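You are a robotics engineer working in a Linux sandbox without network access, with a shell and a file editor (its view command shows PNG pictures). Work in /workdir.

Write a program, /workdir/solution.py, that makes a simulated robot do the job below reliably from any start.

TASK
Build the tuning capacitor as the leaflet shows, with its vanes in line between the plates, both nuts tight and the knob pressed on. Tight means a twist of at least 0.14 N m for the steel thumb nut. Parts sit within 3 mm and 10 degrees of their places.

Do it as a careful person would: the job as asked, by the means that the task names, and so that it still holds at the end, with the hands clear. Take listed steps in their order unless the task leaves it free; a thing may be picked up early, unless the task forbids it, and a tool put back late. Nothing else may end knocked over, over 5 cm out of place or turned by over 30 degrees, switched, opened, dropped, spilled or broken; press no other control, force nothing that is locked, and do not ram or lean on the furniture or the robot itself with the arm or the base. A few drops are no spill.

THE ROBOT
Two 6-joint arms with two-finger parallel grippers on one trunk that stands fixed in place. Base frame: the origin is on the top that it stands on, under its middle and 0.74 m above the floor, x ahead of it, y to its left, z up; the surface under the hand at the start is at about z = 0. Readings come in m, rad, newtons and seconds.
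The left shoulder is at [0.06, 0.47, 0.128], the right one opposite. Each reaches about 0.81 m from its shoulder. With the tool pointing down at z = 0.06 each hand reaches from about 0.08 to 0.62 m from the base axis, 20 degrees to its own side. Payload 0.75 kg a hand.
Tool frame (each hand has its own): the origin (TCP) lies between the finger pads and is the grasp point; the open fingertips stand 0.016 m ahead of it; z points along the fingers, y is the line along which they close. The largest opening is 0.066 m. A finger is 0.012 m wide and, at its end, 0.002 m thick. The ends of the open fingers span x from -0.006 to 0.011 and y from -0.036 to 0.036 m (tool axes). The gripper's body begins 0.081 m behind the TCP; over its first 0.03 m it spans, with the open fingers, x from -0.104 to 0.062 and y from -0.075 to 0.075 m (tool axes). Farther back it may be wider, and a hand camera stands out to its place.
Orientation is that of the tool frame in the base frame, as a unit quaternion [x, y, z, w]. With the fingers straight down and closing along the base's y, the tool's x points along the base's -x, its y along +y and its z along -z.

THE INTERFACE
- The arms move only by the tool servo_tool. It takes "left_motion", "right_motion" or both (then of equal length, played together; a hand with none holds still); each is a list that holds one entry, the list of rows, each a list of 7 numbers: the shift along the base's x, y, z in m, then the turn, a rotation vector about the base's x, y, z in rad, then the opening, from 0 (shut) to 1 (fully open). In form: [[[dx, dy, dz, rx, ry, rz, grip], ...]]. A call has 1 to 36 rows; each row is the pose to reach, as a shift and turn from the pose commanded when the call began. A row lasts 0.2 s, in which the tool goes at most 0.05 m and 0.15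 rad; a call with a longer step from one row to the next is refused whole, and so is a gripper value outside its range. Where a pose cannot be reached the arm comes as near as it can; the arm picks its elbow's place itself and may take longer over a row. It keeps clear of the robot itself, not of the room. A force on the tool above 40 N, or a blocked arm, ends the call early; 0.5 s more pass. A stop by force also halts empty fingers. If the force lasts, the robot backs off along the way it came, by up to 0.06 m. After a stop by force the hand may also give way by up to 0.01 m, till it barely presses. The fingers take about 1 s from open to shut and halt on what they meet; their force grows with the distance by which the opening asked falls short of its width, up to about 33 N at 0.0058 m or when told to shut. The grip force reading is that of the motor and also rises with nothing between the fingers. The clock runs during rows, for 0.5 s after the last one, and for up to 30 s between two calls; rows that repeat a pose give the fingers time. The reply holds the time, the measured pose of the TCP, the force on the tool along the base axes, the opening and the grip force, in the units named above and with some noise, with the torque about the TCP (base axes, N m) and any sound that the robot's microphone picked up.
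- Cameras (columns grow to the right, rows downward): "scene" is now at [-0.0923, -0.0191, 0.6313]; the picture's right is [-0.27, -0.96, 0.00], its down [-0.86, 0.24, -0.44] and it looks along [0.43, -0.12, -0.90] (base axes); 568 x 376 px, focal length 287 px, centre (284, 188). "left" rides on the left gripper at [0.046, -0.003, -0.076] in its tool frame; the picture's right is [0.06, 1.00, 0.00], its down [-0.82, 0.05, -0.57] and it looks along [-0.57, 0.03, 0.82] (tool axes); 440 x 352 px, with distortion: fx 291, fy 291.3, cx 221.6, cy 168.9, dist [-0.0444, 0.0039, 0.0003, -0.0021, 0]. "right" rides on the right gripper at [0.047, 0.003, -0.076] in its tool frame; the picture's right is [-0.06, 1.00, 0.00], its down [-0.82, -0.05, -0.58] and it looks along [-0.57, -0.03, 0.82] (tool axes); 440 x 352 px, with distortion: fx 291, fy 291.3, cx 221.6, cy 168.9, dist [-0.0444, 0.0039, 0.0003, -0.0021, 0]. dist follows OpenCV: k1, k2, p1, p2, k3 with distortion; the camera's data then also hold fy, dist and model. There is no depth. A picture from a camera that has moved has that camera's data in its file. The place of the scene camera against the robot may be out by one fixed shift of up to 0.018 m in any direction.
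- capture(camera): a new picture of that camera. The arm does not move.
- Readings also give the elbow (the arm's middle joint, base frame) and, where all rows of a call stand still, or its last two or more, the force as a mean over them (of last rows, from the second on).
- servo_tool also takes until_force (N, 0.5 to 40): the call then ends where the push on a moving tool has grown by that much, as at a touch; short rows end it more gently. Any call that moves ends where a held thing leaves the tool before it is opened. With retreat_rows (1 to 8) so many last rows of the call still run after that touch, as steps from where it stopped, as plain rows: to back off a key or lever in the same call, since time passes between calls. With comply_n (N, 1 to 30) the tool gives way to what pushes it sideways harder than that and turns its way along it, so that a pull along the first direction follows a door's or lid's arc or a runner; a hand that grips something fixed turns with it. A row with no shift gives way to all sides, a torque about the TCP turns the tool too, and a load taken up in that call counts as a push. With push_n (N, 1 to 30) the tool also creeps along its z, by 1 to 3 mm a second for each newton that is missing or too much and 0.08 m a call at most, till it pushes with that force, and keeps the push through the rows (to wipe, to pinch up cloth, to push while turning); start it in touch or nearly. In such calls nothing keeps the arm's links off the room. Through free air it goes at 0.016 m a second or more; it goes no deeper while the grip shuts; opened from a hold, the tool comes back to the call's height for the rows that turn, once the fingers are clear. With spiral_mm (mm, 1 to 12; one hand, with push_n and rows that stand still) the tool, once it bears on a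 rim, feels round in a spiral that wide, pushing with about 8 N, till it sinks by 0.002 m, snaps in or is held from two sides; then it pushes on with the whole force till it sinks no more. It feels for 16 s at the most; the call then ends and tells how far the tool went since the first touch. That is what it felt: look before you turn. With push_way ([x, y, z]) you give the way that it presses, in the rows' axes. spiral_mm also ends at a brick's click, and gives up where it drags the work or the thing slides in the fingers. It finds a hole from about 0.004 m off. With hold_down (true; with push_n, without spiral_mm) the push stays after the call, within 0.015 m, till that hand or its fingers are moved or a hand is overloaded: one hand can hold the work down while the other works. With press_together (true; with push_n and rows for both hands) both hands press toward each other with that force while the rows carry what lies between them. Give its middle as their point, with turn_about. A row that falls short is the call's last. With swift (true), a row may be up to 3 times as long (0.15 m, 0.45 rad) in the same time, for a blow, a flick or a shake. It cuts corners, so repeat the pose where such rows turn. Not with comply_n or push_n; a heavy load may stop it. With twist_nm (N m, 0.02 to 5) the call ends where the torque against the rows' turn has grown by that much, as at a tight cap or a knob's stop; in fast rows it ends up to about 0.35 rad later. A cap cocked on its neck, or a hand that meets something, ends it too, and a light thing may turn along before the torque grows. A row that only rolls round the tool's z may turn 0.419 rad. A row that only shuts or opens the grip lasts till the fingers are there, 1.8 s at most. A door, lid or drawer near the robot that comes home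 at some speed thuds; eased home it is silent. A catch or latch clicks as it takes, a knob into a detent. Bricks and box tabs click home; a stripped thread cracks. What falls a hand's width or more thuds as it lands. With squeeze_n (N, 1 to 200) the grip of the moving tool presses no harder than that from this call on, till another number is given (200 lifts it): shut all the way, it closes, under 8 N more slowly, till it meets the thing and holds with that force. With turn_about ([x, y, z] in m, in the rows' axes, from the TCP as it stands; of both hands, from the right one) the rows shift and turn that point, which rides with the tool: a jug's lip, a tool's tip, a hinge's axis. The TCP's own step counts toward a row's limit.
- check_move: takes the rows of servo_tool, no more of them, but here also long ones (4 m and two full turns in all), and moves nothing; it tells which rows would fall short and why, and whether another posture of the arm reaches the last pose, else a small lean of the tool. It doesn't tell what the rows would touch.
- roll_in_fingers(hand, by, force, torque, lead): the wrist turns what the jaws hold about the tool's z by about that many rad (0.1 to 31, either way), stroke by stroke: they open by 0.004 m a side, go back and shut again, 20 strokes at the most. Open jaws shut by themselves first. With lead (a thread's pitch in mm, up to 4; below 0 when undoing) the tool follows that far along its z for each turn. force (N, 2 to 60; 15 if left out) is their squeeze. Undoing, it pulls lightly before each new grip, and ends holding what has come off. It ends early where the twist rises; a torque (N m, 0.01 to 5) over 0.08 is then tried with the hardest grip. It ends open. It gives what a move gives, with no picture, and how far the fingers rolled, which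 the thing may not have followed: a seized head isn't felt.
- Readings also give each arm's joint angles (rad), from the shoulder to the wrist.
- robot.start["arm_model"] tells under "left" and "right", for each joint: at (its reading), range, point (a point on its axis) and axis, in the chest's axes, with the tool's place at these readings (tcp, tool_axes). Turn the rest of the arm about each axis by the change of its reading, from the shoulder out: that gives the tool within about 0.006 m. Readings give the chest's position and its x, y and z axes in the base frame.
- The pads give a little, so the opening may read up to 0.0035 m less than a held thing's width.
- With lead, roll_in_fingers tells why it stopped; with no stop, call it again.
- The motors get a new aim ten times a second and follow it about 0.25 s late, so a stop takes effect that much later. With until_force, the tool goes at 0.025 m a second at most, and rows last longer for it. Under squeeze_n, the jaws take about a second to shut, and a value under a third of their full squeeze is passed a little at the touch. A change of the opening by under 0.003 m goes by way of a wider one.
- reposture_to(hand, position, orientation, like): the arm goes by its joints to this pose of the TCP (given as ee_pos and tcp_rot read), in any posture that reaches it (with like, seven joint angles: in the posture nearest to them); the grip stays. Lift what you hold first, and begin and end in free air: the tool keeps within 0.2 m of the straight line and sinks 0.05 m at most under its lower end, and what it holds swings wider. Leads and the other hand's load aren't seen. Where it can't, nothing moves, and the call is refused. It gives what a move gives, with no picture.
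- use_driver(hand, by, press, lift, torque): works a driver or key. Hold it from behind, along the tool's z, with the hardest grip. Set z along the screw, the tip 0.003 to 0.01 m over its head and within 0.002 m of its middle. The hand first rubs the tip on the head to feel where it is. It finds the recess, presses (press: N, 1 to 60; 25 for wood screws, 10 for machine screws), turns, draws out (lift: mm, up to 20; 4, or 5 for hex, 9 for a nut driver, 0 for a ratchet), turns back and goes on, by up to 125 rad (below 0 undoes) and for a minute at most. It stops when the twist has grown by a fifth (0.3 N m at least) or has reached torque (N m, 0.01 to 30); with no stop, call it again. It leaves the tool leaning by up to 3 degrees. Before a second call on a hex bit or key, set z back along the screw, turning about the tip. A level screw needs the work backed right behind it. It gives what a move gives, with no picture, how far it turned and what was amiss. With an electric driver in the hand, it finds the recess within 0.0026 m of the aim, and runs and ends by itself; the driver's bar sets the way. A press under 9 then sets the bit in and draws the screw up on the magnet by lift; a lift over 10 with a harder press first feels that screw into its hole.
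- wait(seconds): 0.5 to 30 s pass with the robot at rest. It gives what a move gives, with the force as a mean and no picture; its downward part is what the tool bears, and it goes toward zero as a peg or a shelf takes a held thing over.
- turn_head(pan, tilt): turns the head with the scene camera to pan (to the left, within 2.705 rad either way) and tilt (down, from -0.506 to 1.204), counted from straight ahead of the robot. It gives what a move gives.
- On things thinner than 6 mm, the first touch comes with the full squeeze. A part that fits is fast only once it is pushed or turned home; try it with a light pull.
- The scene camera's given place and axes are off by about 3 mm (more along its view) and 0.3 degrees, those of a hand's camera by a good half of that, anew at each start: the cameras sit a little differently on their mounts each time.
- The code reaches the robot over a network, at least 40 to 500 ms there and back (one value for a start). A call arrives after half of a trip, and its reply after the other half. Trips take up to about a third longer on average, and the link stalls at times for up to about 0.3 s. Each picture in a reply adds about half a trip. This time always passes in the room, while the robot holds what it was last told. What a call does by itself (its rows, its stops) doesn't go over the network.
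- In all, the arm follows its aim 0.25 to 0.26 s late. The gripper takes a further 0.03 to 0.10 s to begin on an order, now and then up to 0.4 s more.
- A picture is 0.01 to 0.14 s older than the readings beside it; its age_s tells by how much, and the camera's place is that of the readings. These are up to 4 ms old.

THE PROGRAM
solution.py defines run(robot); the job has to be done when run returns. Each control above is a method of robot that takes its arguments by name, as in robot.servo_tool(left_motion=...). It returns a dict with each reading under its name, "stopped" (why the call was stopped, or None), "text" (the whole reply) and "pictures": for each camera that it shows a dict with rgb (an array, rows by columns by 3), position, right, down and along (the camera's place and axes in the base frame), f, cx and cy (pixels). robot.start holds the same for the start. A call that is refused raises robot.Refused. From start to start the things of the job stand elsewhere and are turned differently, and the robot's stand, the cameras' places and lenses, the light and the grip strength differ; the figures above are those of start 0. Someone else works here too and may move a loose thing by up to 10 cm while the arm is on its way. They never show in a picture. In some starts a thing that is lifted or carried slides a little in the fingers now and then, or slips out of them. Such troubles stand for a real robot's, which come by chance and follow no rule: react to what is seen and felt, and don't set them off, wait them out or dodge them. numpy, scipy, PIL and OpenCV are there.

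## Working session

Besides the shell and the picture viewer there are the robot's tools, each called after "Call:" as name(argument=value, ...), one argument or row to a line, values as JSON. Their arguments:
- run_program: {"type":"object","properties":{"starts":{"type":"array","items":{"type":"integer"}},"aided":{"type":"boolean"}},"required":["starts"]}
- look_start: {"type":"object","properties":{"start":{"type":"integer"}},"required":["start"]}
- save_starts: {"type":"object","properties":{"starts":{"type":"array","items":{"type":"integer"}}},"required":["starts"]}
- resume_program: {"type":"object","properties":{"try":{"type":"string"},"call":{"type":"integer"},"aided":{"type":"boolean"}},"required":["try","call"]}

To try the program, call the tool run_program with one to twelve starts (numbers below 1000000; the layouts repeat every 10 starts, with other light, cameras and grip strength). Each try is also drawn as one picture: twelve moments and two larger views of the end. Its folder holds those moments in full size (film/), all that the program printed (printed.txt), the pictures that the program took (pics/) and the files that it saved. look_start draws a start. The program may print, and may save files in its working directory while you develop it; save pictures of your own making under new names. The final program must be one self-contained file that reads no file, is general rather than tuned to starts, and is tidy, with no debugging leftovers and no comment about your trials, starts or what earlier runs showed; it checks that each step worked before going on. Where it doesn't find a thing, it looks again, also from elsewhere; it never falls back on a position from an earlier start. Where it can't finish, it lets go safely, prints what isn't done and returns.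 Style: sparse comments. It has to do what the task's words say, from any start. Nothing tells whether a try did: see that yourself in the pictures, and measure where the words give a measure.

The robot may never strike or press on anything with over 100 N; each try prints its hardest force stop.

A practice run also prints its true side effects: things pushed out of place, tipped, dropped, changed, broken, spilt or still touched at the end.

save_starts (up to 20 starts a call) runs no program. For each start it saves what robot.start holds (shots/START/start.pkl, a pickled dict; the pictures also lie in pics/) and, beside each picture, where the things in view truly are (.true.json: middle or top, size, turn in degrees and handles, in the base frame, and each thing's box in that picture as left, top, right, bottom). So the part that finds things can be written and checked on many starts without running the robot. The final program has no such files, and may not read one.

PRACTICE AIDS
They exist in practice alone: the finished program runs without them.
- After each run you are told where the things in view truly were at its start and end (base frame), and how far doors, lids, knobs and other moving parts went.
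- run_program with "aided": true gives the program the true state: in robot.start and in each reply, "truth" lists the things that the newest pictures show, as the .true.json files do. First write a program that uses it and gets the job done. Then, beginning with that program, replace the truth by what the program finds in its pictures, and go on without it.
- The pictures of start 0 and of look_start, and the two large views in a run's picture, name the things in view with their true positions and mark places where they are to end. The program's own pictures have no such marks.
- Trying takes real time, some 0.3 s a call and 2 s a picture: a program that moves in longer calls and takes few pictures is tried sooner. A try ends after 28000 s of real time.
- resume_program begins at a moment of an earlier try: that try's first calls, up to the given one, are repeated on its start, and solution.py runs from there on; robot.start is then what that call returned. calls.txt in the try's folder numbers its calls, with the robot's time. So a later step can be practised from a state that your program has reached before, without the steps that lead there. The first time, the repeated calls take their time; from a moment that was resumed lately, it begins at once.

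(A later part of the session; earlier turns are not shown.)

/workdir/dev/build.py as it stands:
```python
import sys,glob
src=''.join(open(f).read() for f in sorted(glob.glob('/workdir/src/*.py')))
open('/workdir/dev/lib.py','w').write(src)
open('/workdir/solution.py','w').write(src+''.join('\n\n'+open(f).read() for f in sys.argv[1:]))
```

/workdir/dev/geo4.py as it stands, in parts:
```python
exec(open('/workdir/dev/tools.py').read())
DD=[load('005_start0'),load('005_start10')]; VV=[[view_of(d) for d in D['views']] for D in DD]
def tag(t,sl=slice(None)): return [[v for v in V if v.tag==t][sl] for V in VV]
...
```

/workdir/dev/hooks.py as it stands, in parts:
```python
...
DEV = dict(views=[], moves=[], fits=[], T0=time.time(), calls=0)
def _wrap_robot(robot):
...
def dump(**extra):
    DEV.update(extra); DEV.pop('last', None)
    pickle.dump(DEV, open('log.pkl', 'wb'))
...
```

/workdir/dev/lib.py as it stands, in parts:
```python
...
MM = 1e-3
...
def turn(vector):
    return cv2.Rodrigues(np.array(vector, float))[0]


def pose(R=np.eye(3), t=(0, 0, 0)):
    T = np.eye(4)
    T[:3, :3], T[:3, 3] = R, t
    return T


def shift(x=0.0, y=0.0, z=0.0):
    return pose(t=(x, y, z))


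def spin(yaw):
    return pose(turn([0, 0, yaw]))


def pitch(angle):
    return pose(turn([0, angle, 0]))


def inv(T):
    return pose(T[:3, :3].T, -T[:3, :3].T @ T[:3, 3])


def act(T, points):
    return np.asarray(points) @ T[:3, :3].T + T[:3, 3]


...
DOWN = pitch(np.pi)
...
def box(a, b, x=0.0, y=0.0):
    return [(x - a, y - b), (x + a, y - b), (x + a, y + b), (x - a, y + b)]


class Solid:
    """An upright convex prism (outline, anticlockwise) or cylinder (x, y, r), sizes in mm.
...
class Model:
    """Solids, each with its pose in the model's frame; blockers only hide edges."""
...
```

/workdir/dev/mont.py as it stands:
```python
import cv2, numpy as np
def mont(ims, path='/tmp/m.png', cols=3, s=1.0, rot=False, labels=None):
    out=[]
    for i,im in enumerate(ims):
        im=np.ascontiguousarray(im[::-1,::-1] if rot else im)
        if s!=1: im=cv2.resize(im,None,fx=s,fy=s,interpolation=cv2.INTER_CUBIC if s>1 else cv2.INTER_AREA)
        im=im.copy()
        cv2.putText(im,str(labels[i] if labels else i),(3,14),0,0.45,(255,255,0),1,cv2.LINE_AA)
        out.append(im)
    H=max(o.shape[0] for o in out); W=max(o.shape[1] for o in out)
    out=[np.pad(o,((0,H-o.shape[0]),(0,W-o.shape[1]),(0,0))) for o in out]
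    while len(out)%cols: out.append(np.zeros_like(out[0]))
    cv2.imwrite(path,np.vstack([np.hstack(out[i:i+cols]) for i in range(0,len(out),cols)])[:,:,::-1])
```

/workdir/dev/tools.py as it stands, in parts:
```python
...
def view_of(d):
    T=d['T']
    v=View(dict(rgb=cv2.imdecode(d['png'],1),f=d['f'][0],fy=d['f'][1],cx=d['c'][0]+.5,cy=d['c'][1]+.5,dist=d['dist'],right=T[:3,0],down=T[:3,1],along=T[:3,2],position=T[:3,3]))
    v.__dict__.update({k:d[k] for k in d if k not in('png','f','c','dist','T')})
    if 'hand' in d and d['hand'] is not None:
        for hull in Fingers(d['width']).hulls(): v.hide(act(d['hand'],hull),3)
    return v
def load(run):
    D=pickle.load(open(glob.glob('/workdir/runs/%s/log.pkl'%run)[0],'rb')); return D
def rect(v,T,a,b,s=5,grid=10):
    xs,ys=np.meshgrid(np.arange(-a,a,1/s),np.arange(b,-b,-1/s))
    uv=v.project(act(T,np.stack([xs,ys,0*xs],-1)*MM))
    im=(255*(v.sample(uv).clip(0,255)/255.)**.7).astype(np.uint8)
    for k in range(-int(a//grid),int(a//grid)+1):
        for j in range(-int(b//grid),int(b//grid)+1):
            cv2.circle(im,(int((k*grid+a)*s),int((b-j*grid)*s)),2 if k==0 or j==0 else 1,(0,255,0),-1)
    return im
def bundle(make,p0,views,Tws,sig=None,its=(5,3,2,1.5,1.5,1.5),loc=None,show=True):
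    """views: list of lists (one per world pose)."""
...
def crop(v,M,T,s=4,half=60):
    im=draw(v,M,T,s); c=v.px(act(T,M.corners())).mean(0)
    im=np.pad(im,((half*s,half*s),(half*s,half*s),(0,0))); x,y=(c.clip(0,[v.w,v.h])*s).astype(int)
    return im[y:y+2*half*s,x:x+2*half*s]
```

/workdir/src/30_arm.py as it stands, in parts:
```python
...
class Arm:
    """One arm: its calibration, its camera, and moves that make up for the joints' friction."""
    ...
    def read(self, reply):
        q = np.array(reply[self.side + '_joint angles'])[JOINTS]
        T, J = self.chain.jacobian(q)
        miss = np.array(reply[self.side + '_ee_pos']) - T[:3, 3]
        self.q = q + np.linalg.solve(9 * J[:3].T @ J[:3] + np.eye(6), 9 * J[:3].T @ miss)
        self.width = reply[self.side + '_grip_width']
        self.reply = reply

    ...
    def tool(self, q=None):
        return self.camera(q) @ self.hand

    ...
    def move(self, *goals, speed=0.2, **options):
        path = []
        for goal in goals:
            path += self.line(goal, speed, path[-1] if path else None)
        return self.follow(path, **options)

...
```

View /tmp/m.png

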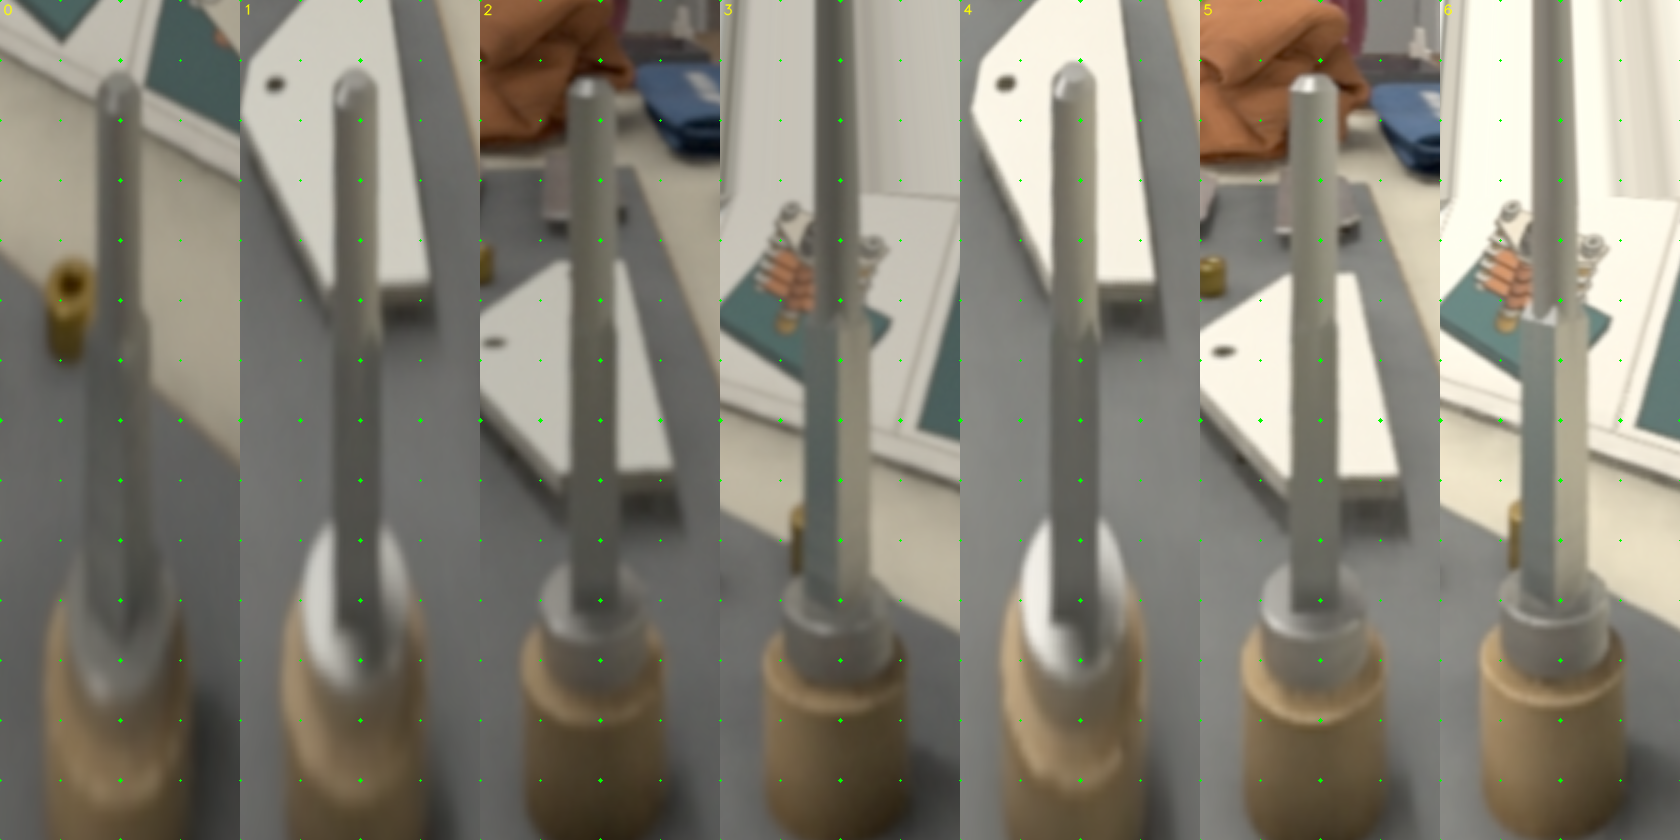

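```bash
cd /workdir && cat > /tmp/a.py <<'E'
exec(open('/workdir/dev/geo4.py').read().split("if __name__")[0])
vs=tag('shaft')
def shaft(R=12,h0=21.9,rc=8.5,h1=30.1,s=4,h2=77,r=3.7,h3=116,rt=2.2,h4=118):
    return Model([Solid((0,0,R),0,h0,use='cs',step=3),Solid((0,0,rc),h0,h1,use='tcs',step=2),Solid(box(s,s),h1,h2,use='s',step=3),Solid((0,0,r),h2,h3,use='s',step=3),Solid((0,0,rt),h4-1,h4,use='t')])
p=dict(R=12,h0=21.9,rc=8.5,h1=30.1,s=4,r=3.7,rt=2.2,h4=118)
M,F=bundle(shaft,p,[v[1:] for v in vs],[shift(.3335,-.1975,.008),shift(.332,-.198,.008)],its=(6,4,3,2,1.5,1.5,1.5))
mont([crop(v,M,T,3,90) for v,T in F[:3]+F[-3:]])
for D in DD:
  for m in D['moves']:
    if m['tag']=='ctl' and m['side']=='left' and D is DD[0]:
        print('want',(m['path'][-1]-m['q0'])*1e3,'got',(m['q']-m['q0'])*1e3,'lead0',(m['aim0']-m['q0'])*1e3,'lead',(m['aim']-m['q'])*1e3,len(m['path']))
E
python3 /tmp/a.py
```

```text
R=11.93(0.04) h0=21.03(0.58) rc=8.87(0.04) h1=31.27(0.58) s=3.94(0.02) r=3.75(0.02) rt=2.89(0.12) h4=117.70(0.59)
scores [0.72 0.81 0.9  0.8  0.83 0.86 0.89 0.96 0.9  0.92]
poses [array([ 332.79, -197.32,    7.91,    3.14,   -2.14,  -26.13]), array([ 331.04, -197.36,    8.72,    3.48,   -0.71,  -26.39])]
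local rms [0.08 0.18 0.17 0.72 0.78 0.11]
want [-12.97  30.16 -72.29   3.19  40.13 -12.27] got [-13.34  33.07 -79.19   5.2   46.83 -14.32] lead0 [ 2.66 14.89 -5.15 -2.28  2.47  2.88] lead [-2.7 17.  -8.5  2.6  4.  -3.2] 3
want [ 0.37 -2.92  6.9  -2.02 -6.7   2.04] got [-0.45 -0.65  0.66 -3.18 -0.55  4.  ] lead0 [-2.7 17.  -8.5  2.6  4.  -3.2] lead [ -2.25 -17.     8.5   -2.6   -4.     3.2 ] 2
want [ 0.82 -2.27  6.24  1.16 -6.15 -1.96] got [-0.29 -0.3   0.01  1.89  0.19 -4.  ] lead0 [ -2.25 -17.     8.5   -2.6   -4.     3.2 ] lead [  2.7  -17.     8.5    1.52  -4.    -3.2 ] 2
want [-9.65 -6.32 13.8  -0.71 -9.56 -8.72] got [-8.74 -0.37 10.76 -3.91 -8.02 -8.  ] lead0 [  2.7  -17.     8.5    1.52  -4.    -3.2 ] lead [ -2.7  -17.     8.5    0.81  -4.    -3.2 ] 2
want [-0.91 -5.95  3.03  3.2  -1.53 -0.72] got [ -2.34  -6.9   15.86  -0.13 -12.2   -2.  ] lead0 [ -2.7  -17.     8.5    0.81  -4.    -3.2 ] lead [ -1.  -17.    8.5   2.6  -4.   -1.7] 2
want [  1.43   0.95 -12.82   3.33  10.67   1.28] got [  2.57   0.87 -12.07   5.24   8.43   2.  ] lead0 [ -1.  -17.    8.5   2.6  -4.   -1.7] lead [ 1.56 16.77 -8.5   2.6   4.    2.1 ] 2
want [ 19.39 -27.89  47.53  -1.94 -18.06  19.83] got [ 15.82 -30.15  46.51   1.92 -17.4   17.  ] lead0 [ 1.56 16.77 -8.5   2.6   4.    2.1 ] lead [  2.7 -17.    8.5  -2.6  -4.    3.2] 2
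want [ 3.57  2.26  1.01 -3.86 -0.66  2.83] got [ 4.94 -1.55  2.42 -7.02 -1.85  4.  ] lead0 [  2.7 -17.    8.5  -2.6  -4.    3.2] lead [ 2.7  17.    6.79 -2.6  -2.61  3.2 ] 2
want [-1.36  3.8  -1.41  3.15  1.18 -1.17] got [-1.07  1.22 -0.51  0.36 -0.05 -0.  ] lead0 [ 2.7  17.    6.79 -2.6  -2.61  3.2 ] lead [-2.7 17.  -8.5  2.6  4.  -3.2] 2
want [-37.83   0.33   2.97   2.86  -0.4  -38.71] got [-37.3    2.47  15.87   3.88  -3.4  -35.  ] lead0 [-2.7 17.  -8.5  2.6  4.  -3.2] lead [-2.7  14.53  8.5   2.6  -1.04 -3.2 ] 3
want [ -0.53  -2.14 -12.9   -1.02   3.    -3.7 ] got [ -4.92   0.58 -29.79   1.03   7.44  -9.  ] lead0 [-2.7  14.53  8.5   2.6  -1.04 -3.2 ] lead [  1.69 -17.    -8.5   -2.6    4.    -3.2 ] 2
want [ 4.39 -2.73 16.89 -2.05 -4.44  5.3 ] got [ 2.98 -1.31 17.41 -1.41 -9.4   2.  ] lead0 [  1.69 -17.    -8.5   -2.6    4.    -3.2 ] lead [  2.7 -17.    8.5  -2.6  -4.    3.2] 2
want [  50.05   80.39 -143.25   -0.73   65.93   51.89] got [  50.12   73.2  -132.51   -1.94   61.36   56.  ] lead0 [  2.7 -17.    8.5  -2.6  -4.    3.2] lead [ 2.7  17.   -8.5  -1.14  4.    3.2 ] 4
want [ -0.06   7.19 -10.74   1.21   4.57  -4.11] got [ 2.69  3.25 -4.94  0.27  1.91 -2.  ] lead0 [ 2.7  17.   -8.5  -1.14  4.    3.2 ] lead [ 0.01 17.   -8.5   2.6   4.   -3.2 ] 2
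want [-2.76  3.94 -5.8   0.95  2.66 -2.11] got [ -2.79  12.51 -21.18   1.7   12.1   -5.  ] lead0 [ 0.01 17.   -8.5   2.6   4.   -3.2 ] lead [-2.7  17.   -8.5   1.57  4.   -3.2 ] 2
want [ -7.82 -74.19 130.24  -0.73 -58.71  -4.93] got [ -6.48 -62.87 118.75   0.19 -52.32  -6.  ] lead0 [-2.7  17.   -8.5   1.57  4.   -3.2 ] lead [ -2.7 -17.    8.5  -2.6  -4.   -3.2] 4
want [ -1.34 -11.32  11.5   -0.93  -6.39   1.08] got [ -3.45 -11.09  13.92  -0.18  -4.03   4.  ] lead0 [ -2.7 -17.    8.5  -2.6  -4.   -3.2] lead [ -0.58 -17.     8.5   -2.6   -4.    -0.05] 2
want [ 2.12 -0.23 -2.42 -0.75 -2.37 -2.92] got [ 1.55 -0.54 -5.4  -3.78 -6.68 -2.  ] lead0 [ -0.58 -17.     8.5   -2.6   -4.    -0.05] lead [  2.7  -16.46  -8.5    0.65  -4.    -3.2 ] 2
want [33.76 -7.56 16.55  2.97 -1.36 32.26] got [ 35.47 -15.82  31.96   0.18 -10.14  35.  ] lead0 [  2.7  -16.46  -8.5    0.65  -4.    -3.2 ] lead [  2.7 -17.    8.5   2.6   4.    3.2] 3
want [ -1.71   8.25 -15.41   2.79   8.77  -2.74] got [ -1.33   1.11 -13.5    1.86   5.03  -2.  ] lead0 [  2.7 -17.    8.5   2.6   4.    3.2] lead [-2.7 17.  -8.5  2.6  4.  -3.2] 2
want [-0.39  7.15 -1.92  0.93  3.74 -0.74] got [ -2.62  12.89 -11.34   1.77   7.13   0.  ] lead0 [-2.7 17.  -8.5  2.6  4.  -3.2] lead [-0.08 17.   -8.5   1.48  4.   -3.2 ] 2
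want [-15.63  32.23 -56.46  -0.81  24.5  -18.62] got [-20.35  29.51 -52.31   0.25  21.97 -22.  ] lead0 [-0.08 17.   -8.5   1.48  4.   -3.2 ] lead [-2.7 17.  -8.5 -2.6  4.  -3.2] 2
want [ 4.72  2.72 -4.15 -1.06  2.53  3.38] got [ 5.15 -0.22 -0.13  0.05  0.    3.  ] lead0 [-2.7 17.  -8.5 -2.6  4.  -3.2] lead [ 2.7 17.  -8.5 -2.6  4.   3.2] 2
want [-0.43  2.94 -4.02 -1.11  2.53  0.38] got [  3.4    8.48 -10.37  -2.22   6.36   2.  ] lead0 [ 2.7 17.  -8.5 -2.6  4.   3.2] lead [-2.7  17.   -8.5  -1.16  4.    1.2 ] 2
```

View /tmp/m.png

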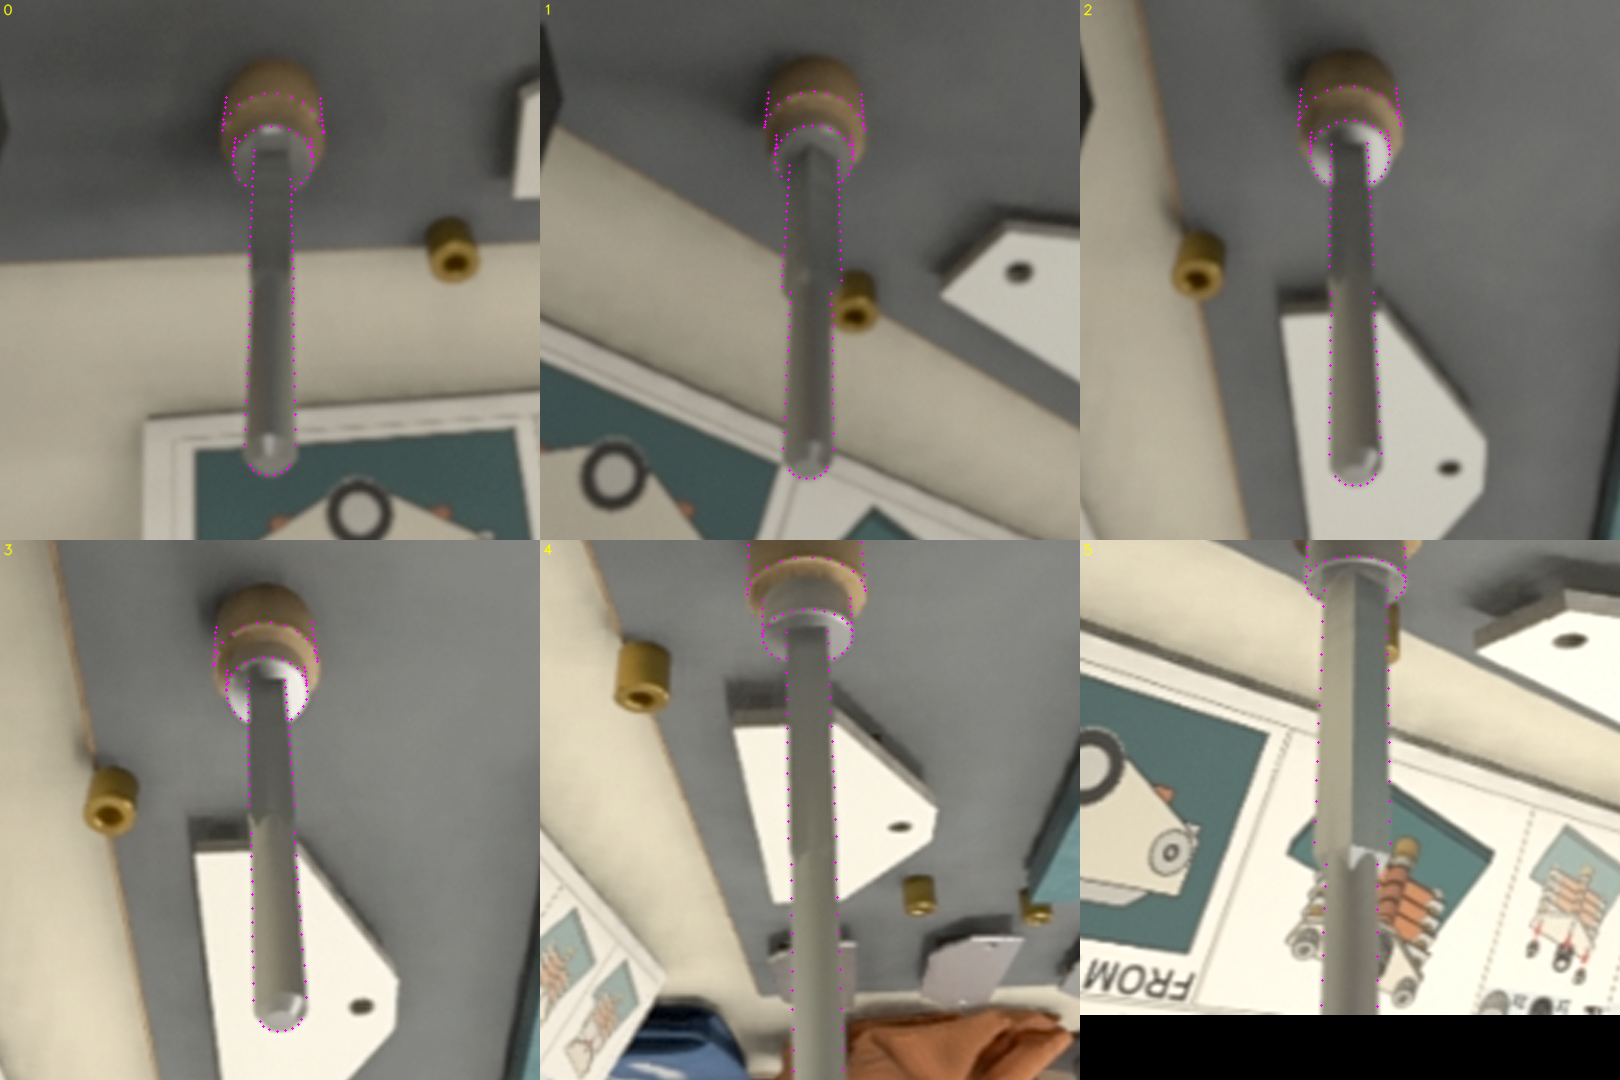

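```bash
cd /workdir
cat dev/exp1.py; head -c 1500 runs/005_start0/calls.txt
```

```text
MOV = []
def run(robot):
    T0 = time.time()
    A = {s: Arm(robot, s) for s in ['left', 'right']}
    K = {s: Kin(robot.start, s) for s in A}
    rng = np.random.default_rng(1)
    def go(s, p, R=None, g=None, hold=1, name=None):
        a = A[s]
        R = a.R if R is None else R
        q = K[s].ik(np.array(p, float), R, K[s].q0)
        if q is None or q[2] < 0.5: print('skip', p); return
        r = a.go(p, R, g, hold=hold)
        d = {k: v for k, v in r.items() if k not in ('pictures', 'text', 'truth')}
        d['cmd'] = (a.p, a.R); d['side'] = s
        MOV.append(d)
        if name:
            a.shot(name)['mov'] = d
    go('left', [0.3, 0.3, 0.25], DOWN)
    go('right', [0.22, -0.2, 0.22], DOWN)
    def look(s, yaw, back, z, tilt=0.0, c=(0.195, -0.064), name='base'):
        R = Rz(yaw) @ Ry(-tilt) @ DOWN
        go(s, [c[0] - back * np.cos(yaw), c[1] - back * np.sin(yaw), z], R, name=name)
    for yaw, back, z, tilt in [(0, .04, .19, 0), (0, .06, .16, 0), (.6, .05, .16, 0), (1.2, .06, .16, 0), (1.57, .06, .16, 0), (1.57, .11, .16, 0), (1.57, .14, .12, .3), (1.57, .13, .17, .2), (2.1, .06, .16, 0), (2.7, .06, .16, 0), (3.14, .08, .16, 0), (2.4, .02, .2, 0), (1.57, .02, .2, 0), (0.8, .02, .2, 0), (0, .03, .2, 0), (-.5, .04, .18, 0)]:
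        look('right', yaw, back, z, tilt)
    c = np.array([0.16, -0.09, 0.16])
    go('right', c, Rz(0.5) @ DOWN, name='small')
    for d in [(2,0,0),(4,0,0),(8,0,0),(10,0,0),(4,0,0),(-4,0,0),(-6,0,0),(0,4,0),(0,8,0),(0,10,0),(0,0,0),(0,-8,0),(0,0,8),(0,0,14),(0,0,16),(0,0,0),(0,0,-12),(0,0,-14)]:
        go('right', c + np.array(d) * 1e-3, name='small')
    for k in range(40):
        go('right', c + rng.normal(size=3) * 0.007, rm(rng.normal(size=3) * 0.02) @ Rz(0.5) @ DOWN, hold=k % 3)
    go('right', [0.22, -0.2, 0.2], DOWN)
    for g in [0.7, 0.35, 0.2, 0.0, 1.0]:
        go('right', [0.22, -0.2, 0.2], DOWN, g, hold=6, name='grip')
    go('right', [0.25, -0.33, 0.25], DOWN)
    go('left', [0.22, 0.05, 0.2], Rz(-0.8) @ DOWN)
    for yaw, back, z, tilt in [(-1.57, .1, .17, 0), (-1.57, .06, .16, 0), (-1.57, .04, .16, 0), (-1.0, .06, .16, 0), (-.5, .06, .16, 0), (0, .05, .16, .1), (-1.57, .14, .12, .3), (-1.57, .13, .17, .2), (-2.1, .07, .16, 0), (-2.6, .08, .16, 0)]:
        look('left', yaw, back, z, tilt)
    c = np.array([0.2, 0.0, 0.16])
    go('left', c, Rz(-1.57) @ DOWN, name='small')
    for d in [(8,0,0),(10,0,0),(-6,0,0),(-8,0,0),(0,8,0),(0,-8,0),(0,0,16),(0,0,-12)]:
        go('left', c + np.array(d) * 1e-3, name='small')
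    for k in range(40):
        go('left', c + rng.normal(size=3) * 0.007, rm(rng.normal(size=3) * 0.02) @ Rz(-1.57) @ DOWN, hold=k % 3)
    for g in [0.65, 0.2, 0.0, 1.0]:
        go('left', [0.2, 0.05, 0.17], None, g, hold=6, name='grip')
    go('left', [0.18, 0.19, 0.09], None, name='plate')
    go('left', [0.18, 0.19, 0.05], None, name='plate')
    go('left', [0.15, 0.144, 0.12], DOWN, name='plate')
    pickle.dump((dict(robot.start, pictures=None), LOG, MOV), open('log.pkl', 'wb'))
    print('real', T0, time.time())
1 4.1 s servo_tool
2 6.6 s servo_tool
3 9.2 s servo_tool
4 9.4 s capture
5 12.9 s servo_tool
6 13.1 s capture
7 18.6 s servo_tool
8 18.9 s capture
9 23.2 s servo_tool
10 23.4 s capture
11 27.5 s servo_tool
12 27.7 s capture
13 30.8 s servo_tool
14 34.3 s servo_tool
15 37.9 s servo_tool
16 38.1 s capture
17 41.9 s servo_tool
18 42.1 s capture
19 48.9 s servo_tool
20 49.1 s capture
21 53.2 s servo_tool
22 53.5 s capture
23 56.8 s servo_tool
24 57.0 s capture
25 60.4 s servo_tool
26 61.7 s servo_tool
27 63.1 s servo_tool
28 64.6 s servo_tool
29 66.2 s servo_tool
30 67.7 s servo_tool
31 69.1 s servo_tool
32 70.4 s servo_tool
33 71.8 s servo_tool
34 73.6 s servo_tool
35 75.1 s servo_tool
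36 76.7 s servo_tool
37 78.4 s servo_tool
38 79.8 s servo_tool
39 81.1 s servo_tool
40 83.1 s servo_tool
41 84.7 s servo_tool
42 86.2 s servo_tool
43 87.8 s servo_tool
44 89.1 s servo_tool
45 90.7 s servo_tool
46 92.2 s servo_tool
47 93.8 s servo_tool
48 95.3 s servo_tool
49 98.1 s servo_tool
50 100.7 s servo_tool
51 100.9 s capture
52 102.8 s servo_tool
53 103.0 s capture
54 106.1 s servo_tool
55 106.3 s capture
56 109.4 s servo_tool
57 109.7 s capture
58 112.7 s servo_tool
59 112.9 s capture
60 121.1 s servo_tool
61 122.2 s servo_tool
62 122.4 s capture
63 126.5 s servo_tool
64 129.7 s servo_tool
65 132.3 s servo_tool
66 132.5 s capture
67 137.0 s servo_tool
68 137.2 s capture
69 139.1 s servo_tool
70 139.4 s capture
71 143.9 s servo_tool
72 144.1 s capture
73 145.8 s servo_tool
74 148.9 s servo
```

```bash
cd /workdir && cat > dev/exp3.py <<'E'
def run(robot):
    robot = _wrap_robot(robot)
    try: go(robot)
    finally: dump()
def P(x, y, z, yaw=0.0, tilt=0.0): return shift(x, y, z) @ spin(yaw) @ pitch(-tilt) @ DOWN
def go(robot):
    L, R = arms = [Arm(robot, 'left'), Arm(robot, 'right')]
    L.move(P(.25, .3, .22)); R.move(P(.25, -.25, .22))
    R.move(P(.2, -.12, .19, 1.57))
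    log = DEV['raw'] = []
    cmd = np.zeros(3)
    def step(tag, pts, **kw):
        nonlocal cmd
        if pts is None: r = robot.wait(seconds=1.0)
        else:
            r = robot.servo_tool(right_motion=[[[*(np.array(p) * MM), 0, 0, 0, 1.0] for p in pts]], **kw)
            cmd = cmd + np.array(pts[-1])
        R.read(r)
        log.append(dict(tag=tag, cmd=cmd.copy(), pos=np.array(r['right_ee_pos']), q=R.q, rawq=r['right_joint angles'], F=r['right_wrist_force'], t=r['t'], stop=r['stopped']))
    for k in range(6): step('zero', [(0, 0, 0)])
    step('zero', None)
    for sgn in (1, -1):
        for k in range(26): step('x', [(.5 * sgn, 0, 0)])
    for sgn in (-1, 1):
        for k in range(20): step('z', [(0, 0, 1. * sgn)])
    for k in range(12):
        step('bf', [(0, 0, 8 * (-1) ** k), (0, 0, 16 * (-1) ** k), (0, 0, 20 * (-1) ** k)])
        if k > 7: step('wait', None)
    for k in range(10):
        step('bfslow', [(0, 0, z * (-1) ** k) for z in range(2, 21, 2)])
    for k in range(10):
        step('loop', [(0, 0, z) for z in (10, 20, 20, 12, 6, 2, 0)])
    for k in range(10):
        step('dith', [tuple(np.array([1, .7, 2]) * a) for a in (7, 7, -6, -6, 5, 5, -4, -4, 3, 3, -2, -2, 1, 1, 0)])
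    for k in range(8):
        step('uf', [(0, 0, z * (-1) ** k) for z in (10, 20)], until_force=30)
    for k in range(12):
        step('bfx', [(z * (-1) ** k, 0, 0) for z in (8, 16, 20, 20)])
E
python3 dev/build.py dev/hooks.py dev/exp3.py
```

```text
(no output)
```

Call:
run_program(
  starts=[0,1],
)

```text
start 0: the program ran to its end; ended at 245 s after 168 calls; force stops 0; side effects: none; picture: runs/006_start0/film.png
truly, at the start (base frame, m): square shaft middle [0.329, -0.192, 0.068], turned -90.0 degrees; fixed plate middle [0.099, 0.144, 0.02], turned -90.0 degrees; brass sleeve middle [0.373, -0.145, 0.016], turned 88.0 degrees; brass sleeve middle [0.197, -0.206, 0.016], turned 6.0 degrees; fixed plate middle [0.179, 0.144, 0.02], turned -90.0 degrees; brass sleeve middle [0.238, 0.047, 0.016], turned -110.0 degrees; brass sleeve middle [0.04, -0.229, 0.007], turned -177.0 degrees; fixed plate middle [0.259, 0.144, 0.02], turned -90.0 degrees; brass sleeve middle [0.291, 0.027, 0.016], turned 149.0 degrees; brass sleeve middle [0.131, -0.217, 0.016], turned -119.0 degrees; fixed plate middle [0.339, 0.144, 0.02], turned -90.0 degrees; brass sleeve middle [0.23, -0.394, 0.007], turned -46.0 degrees; brass sleeve middle [-0.002, -0.282, 0.007], turned -113.0 degrees; copper vane middle [0.109, -0.302, 0.017], turned -90.0 degrees; copper vane middle [0.197, -0.302, 0.017], turned -90.0 degrees; copper vane middle [0.285, -0.302, 0.017], turned -90.0 degrees
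truly, at the end (base frame, m): fixed plate middle [0.099, 0.144, 0.02], turned -90.0 degrees; brass sleeve middle [0.373, -0.145, 0.016], turned 88.0 degrees; brass sleeve middle [0.197, -0.206, 0.016], turned 6.0 degrees; fixed plate middle [0.179, 0.144, 0.02], turned -90.0 degrees; brass sleeve middle [0.238, 0.047, 0.016], turned -110.0 degrees; brass sleeve middle [0.04, -0.229, 0.007], turned -177.0 degrees; fixed plate middle [0.259, 0.144, 0.02], turned -90.0 degrees; brass sleeve middle [0.291, 0.027, 0.016], turned 149.0 degrees; brass sleeve middle [0.131, -0.217, 0.016], turned -119.0 degrees; fixed plate middle [0.339, 0.144, 0.02], turned -90.0 degrees; brass sleeve middle [0.23, -0.394, 0.007], turned -46.0 degrees; brass sleeve middle [-0.002, -0.282, 0.007], turned -113.0 degrees; copper vane middle [0.109, -0.302, 0.017], turned -90.0 degrees; copper vane middle [0.197, -0.302, 0.017], turned -90.0 degrees; copper vane middle [0.285, -0.302, 0.017], turned -90.0 degrees; white end plate middle [0.322, -0.064, 0.022], turned -90.0 degrees

start 1: the program ran to its end; ended at 274 s after 168 calls; force stops 0; side effects: none; picture: runs/006_start1/film.png
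truly, at the start (base frame, m): square shaft middle [0.329, -0.192, 0.068], turned -90.0 degrees; fixed plate middle [0.099, 0.144, 0.02], turned -90.0 degrees; brass sleeve middle [0.305, -0.232, 0.016], turned -112.0 degrees; brass sleeve middle [0.244, -0.384, 0.007], turned 177.0 degrees; fixed plate middle [0.179, 0.144, 0.02], turned -90.0 degrees; brass sleeve middle [0.039, -0.293, 0.007], turned 155.0 degrees; brass sleeve middle [0.103, -0.233, 0.016], turned 119.0 degrees; fixed plate middle [0.259, 0.144, 0.02], turned -90.0 degrees; brass sleeve middle [0.121, -0.196, 0.016], turned -170.0 degrees; brass sleeve middle [0.07, -0.19, 0.016], turned -59.0 degrees; fixed plate middle [0.339, 0.144, 0.02], turned -90.0 degrees; brass sleeve middle [0.394, -0.326, 0.006], turned -83.0 degrees; brass sleeve middle [0.36, -0.163, 0.016], turned 39.0 degrees; copper vane middle [0.109, -0.302, 0.017], turned -90.0 degrees; copper vane middle [0.197, -0.302, 0.017], turned -90.0 degrees; copper vane middle [0.285, -0.302, 0.017], turned -90.0 degrees
truly, at the end (base frame, m): square shaft middle [0.329, -0.192, 0.068], turned -90.0 degrees; fixed plate middle [0.099, 0.144, 0.02], turned -90.0 degrees; brass sleeve middle [0.305, -0.232, 0.016], turned -112.0 degrees; brass sleeve middle [0.244, -0.384, 0.007], turned 177.0 degrees; fixed plate middle [0.179, 0.144, 0.02], turned -90.0 degrees; brass sleeve middle [0.039, -0.293, 0.007], turned 155.0 degrees; brass sleeve middle [0.103, -0.233, 0.016], turned 119.0 degrees; fixed plate middle [0.259, 0.144, 0.02], turned -90.0 degrees; brass sleeve middle [0.121, -0.196, 0.016], turned -170.0 degrees; brass sleeve middle [0.07, -0.19, 0.016], turned -59.0 degrees; fixed plate middle [0.339, 0.144, 0.02],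 turned -90.0 degrees; brass sleeve middle [0.36, -0.163, 0.016], turned 39.0 degrees; copper vane middle [0.109, -0.302, 0.017], turned -90.0 degrees; copper vane middle [0.197, -0.302, 0.017], turned -90.0 degrees; copper vane middle [0.285, -0.302, 0.017], turned -90.0 degrees; white end plate middle [0.322, -0.064, 0.022], turned -90.0 degrees
```

```bash
cd /workdir && cat > /tmp/a.py <<'E'
exec(open('/workdir/dev/tools.py').read())
np.set_printoptions(precision=1)
for r in ['006_start0']:
    L=load(r)['raw']; p0=L[0]['pos']
    import itertools
    for t,g in itertools.groupby(L,key=lambda d:d['tag']):
        g=list(g); E=np.array([(d['pos']-p0)*1e3-d['cmd'] for d in g]); Q=np.array([(d['pos']-p0)*1e3 for d in g])
        print(t,'err'); print(E.T)
        if t in 'xz': print(' pos',Q.T['xyz'.index(t)])
E
python3 /tmp/a.py
```

```text
zero err
[[ 0.  -0.2 -0.1 -0.1 -0.1 -0.1  0. ]
 [ 0.   0.4  0.7  0.9  1.   1.2  1.4]
 [ 0.  -0.1  0.   0.2  0.5  0.6  0.8]]
x err
[[-0.5 -1.  -1.5 -2.  -2.3 -2.7 -3.1 -3.  -2.5 -2.4 -2.2 -2.6 -2.3 -2.2 -2.2 -2.3 -2.7 -2.5 -2.9 -2.5 -2.4 -2.3 -2.6 -3.  -2.6 -2.5 -1.9 -1.3 -0.8 -0.3  0.2  0.5 -0.   0.4  0.3  0.7  0.4
   0.7  0.6  0.1  0.5  0.1  0.5  0.9  0.6  0.4  0.8  0.8  1.3  1.   1.4  0.2]
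 [ 1.5  1.7  1.9  2.   2.2  2.3  2.3  2.3  2.4  2.1  1.8  1.9  2.1  2.1  2.1  2.2  2.3  2.4  2.6  2.3  2.4  2.2  2.3  2.3  1.9  1.8  1.9  2.   2.   2.1  2.2  2.6  2.7  2.7  2.8  2.7  2.8
   2.8  3.3  3.3  3.3  3.7  3.7  3.7  4.   4.3  4.2  4.4  4.4  4.5  4.4  4.3]
 [ 0.7  0.8  1.   1.1  1.   1.   1.   0.2  0.4  0.3  0.6  0.7  0.8 -0.3 -0.5 -0.5 -0.3 -0.4 -0.2 -0.2 -0.5 -0.5 -0.4 -0.3 -0.1 -0.3 -0.2 -0.1 -0.1  0.  -0.1  0.   0.1 -0.1 -0.5 -0.7 -0.7
  -0.8 -1.1 -1.3 -1.4 -1.3 -1.3 -1.3 -1.4 -1.4 -1.5 -1.7 -1.7 -1.8 -1.9 -2.6]]
 pos [ 0.   0.   0.   0.   0.2  0.3  0.4  1.   2.   2.6  3.3  3.4  4.2  4.8  5.3  5.7  5.8  6.5  6.6  7.5  8.1  8.7  8.9  9.   9.9 10.5 10.6 10.7 10.7 10.7 10.7 10.5  9.5  9.4  8.8  8.7  7.9
  7.7  7.1  6.1  6.   5.1  5.   4.9  4.1  3.4  3.3  2.8  2.8  2.   1.9  0.2]
z err
[[ 0.  -0.1 -0.1 -0.1 -0.1 -0.4 -0.4 -0.4 -0.5 -0.6 -0.6 -0.3 -0.4 -0.6 -0.8 -0.7 -0.7 -0.5 -0.3 -0.5 -0.6 -0.6 -0.6 -1.  -1.5 -1.4 -1.3 -1.3 -1.4 -1.5 -1.2 -1.3 -1.1 -1.  -1.1 -1.1 -1.
  -0.9 -1.  -1. ]
 [ 3.9  4.   3.5  3.5  3.8  3.2  3.3  3.4  3.3  3.3  3.5  3.9  3.8  3.6  3.8  3.6  3.5  3.5  3.9  3.4  3.3  3.1  3.1  2.5  1.3  1.4  1.6  1.7  1.6  1.5  1.9  1.7  2.3  2.3  2.3  2.   1.9
   2.1  2.   2.1]
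 [-2.6 -2.1 -3.  -2.2 -2.6 -3.3 -2.5 -2.1 -1.3 -0.7 -0.9 -0.6  0.2  0.2  0.6 -0.1  0.5  0.9  1.5  1.2 -0.1 -1.3 -2.3 -3.3 -4.3 -5.  -5.4 -4.8 -5.5 -6.  -5.6 -5.3 -4.9 -5.5 -5.7 -5.5 -5.9
  -6.6 -6.  -6.7]]
 pos [ -3.6  -4.1  -6.   -6.2  -7.6  -9.3  -9.5 -10.1 -10.3 -10.7 -11.9 -12.6 -12.8 -13.8 -14.4 -16.1 -16.5 -17.1 -17.5 -18.8 -19.1 -19.3 -19.3 -19.3 -19.3 -19.  -18.4 -16.8 -16.5 -16.  -14.6
 -13.3 -11.9 -11.5 -10.7  -9.5  -8.9  -8.6  -7.   -6.7]
bf err
[[-0.9  0.1 -0.7 -0.2 -0.9 -0.2 -1.  -0.7 -0.8]
 [ 2.2  4.6  2.8  3.6  2.5  4.   1.9  3.7  3.5]
 [-9.3 -0.4 -9.4 -2.5 -8.1 -0.8 -9.5 -1.5 -8. ]]
wait err
[[-0.5]
 [ 4. ]
 [-7.2]]
bf err
[[-0.5]
 [ 4.5]
 [ 0.3]]
wait err
[[-0.5]
 [ 4.3]
 [-0.1]]
bf err
[[-1. ]
 [ 3.3]
 [-6.8]]
wait err
[[-0.9]
 [ 3.5]
 [-6.4]]
bf err
[[-0.7]
 [ 5.3]
 [ 1.3]]
wait err
[[-0.8]
 [ 5.1]
 [ 0.9]]
bfslow err
[[-1.7 -0.6 -1.2 -0.2 -1.3 -0.5 -1.4 -0.5 -1.  -0.5]
 [ 3.3  4.   2.8  4.2  2.5  4.6  2.7  3.9  2.7  3.6]
 [-6.8 -0.8 -7.7  0.4 -7.   0.8 -7.6 -0.5 -5.5 -0.6]]
loop err
[[-0.4 -0.4 -0.3 -0.1 -0.4 -0.3 -0.5 -1.  -0.6 -1. ]
 [ 4.5  3.7  3.6  4.5  3.8  4.   3.6  4.1  4.6  3.7]
 [ 1.5  0.5 -0.3  1.9  1.2  0.8 -0.1  0.5  2.3  0.4]]
dith err
[[-0.4 -1.  -1.2 -1.  -0.8  0.2  0.5 -0.6 -0.2 -2.1]
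 [ 1.6  2.8  3.4  3.   2.7  3.1  4.3  3.3  3.   2.8]
 [-4.2 -2.4 -3.3 -5.  -4.5 -2.7 -3.  -5.1 -3.2 -5.2]]
uf err
[[ -2.3  -1.5  -1.   -0.6  -1.   -1.1  -1.7  -0.9]
 [  2.5   4.3   3.4   4.7   3.2   3.    2.4   3.5]
 [-11.3  -2.4  -8.4  -2.   -9.9  -5.1 -11.   -3.6]]
bfx err
[[-3.   2.2 -3.1  0.8 -3.1  1.1 -3.4  0.7 -3.3  1.5 -2.4  1. ]
 [-0.1  4.1  1.7  4.9  1.1  3.9  1.9  4.   0.5  5.2  1.6  4.7]
 [-1.6 -4.  -0.5 -4.6 -1.3 -5.6 -0.2 -6.3 -2.  -4.4 -0.4 -4.9]]
```

```bash
cd /workdir
cat > /tmp/a.py <<'E'
exec(open('/workdir/dev/tools.py').read())
D=load('005_start10'); st=pickle.load(open('shots/10/start.pkl','rb'))
class Rb: start=st
R=Arm(Rb,'right')
txt=open('runs/005_start10/printed.txt').read().split('\n')
i=[k for k,l in enumerate(txt) if l.startswith('re ')][0]
e=np.array(txt[i+1].strip('[]').split(),float)*1e-3; R.errors=e
hand=[d for d in D['views'] if d['side']=='right'][0]['hand']; R.hand=hand; R.mount=inv(hand)
ims=[]
for d in D['views']:
    if d['tag']=='side':
        v=view_of(d); q=[m for m in D['moves'] if m['side']=='right' and m['call']<d['call']][-1]['q']
        T=R.tool(q); print(act(inv(T),v.T[:3,3])*1e3)
        k=len(ims)
        Pl=T@shift(0,0,-.06)@(spin(np.pi/2) if k in(1,2) else np.eye(4))@pose(turn([np.pi/2,0,0]))
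        ims.append(rect(v,Pl,120,90,3))
mont(ims,cols=2)
E
python3 /tmp/a.py
```

```text
[  6.35 288.59 -40.68]
[-288.3     1.93  -26.35]
[-288.4     2.22  -26.53]
[  5.37 290.89 -40.  ]
```

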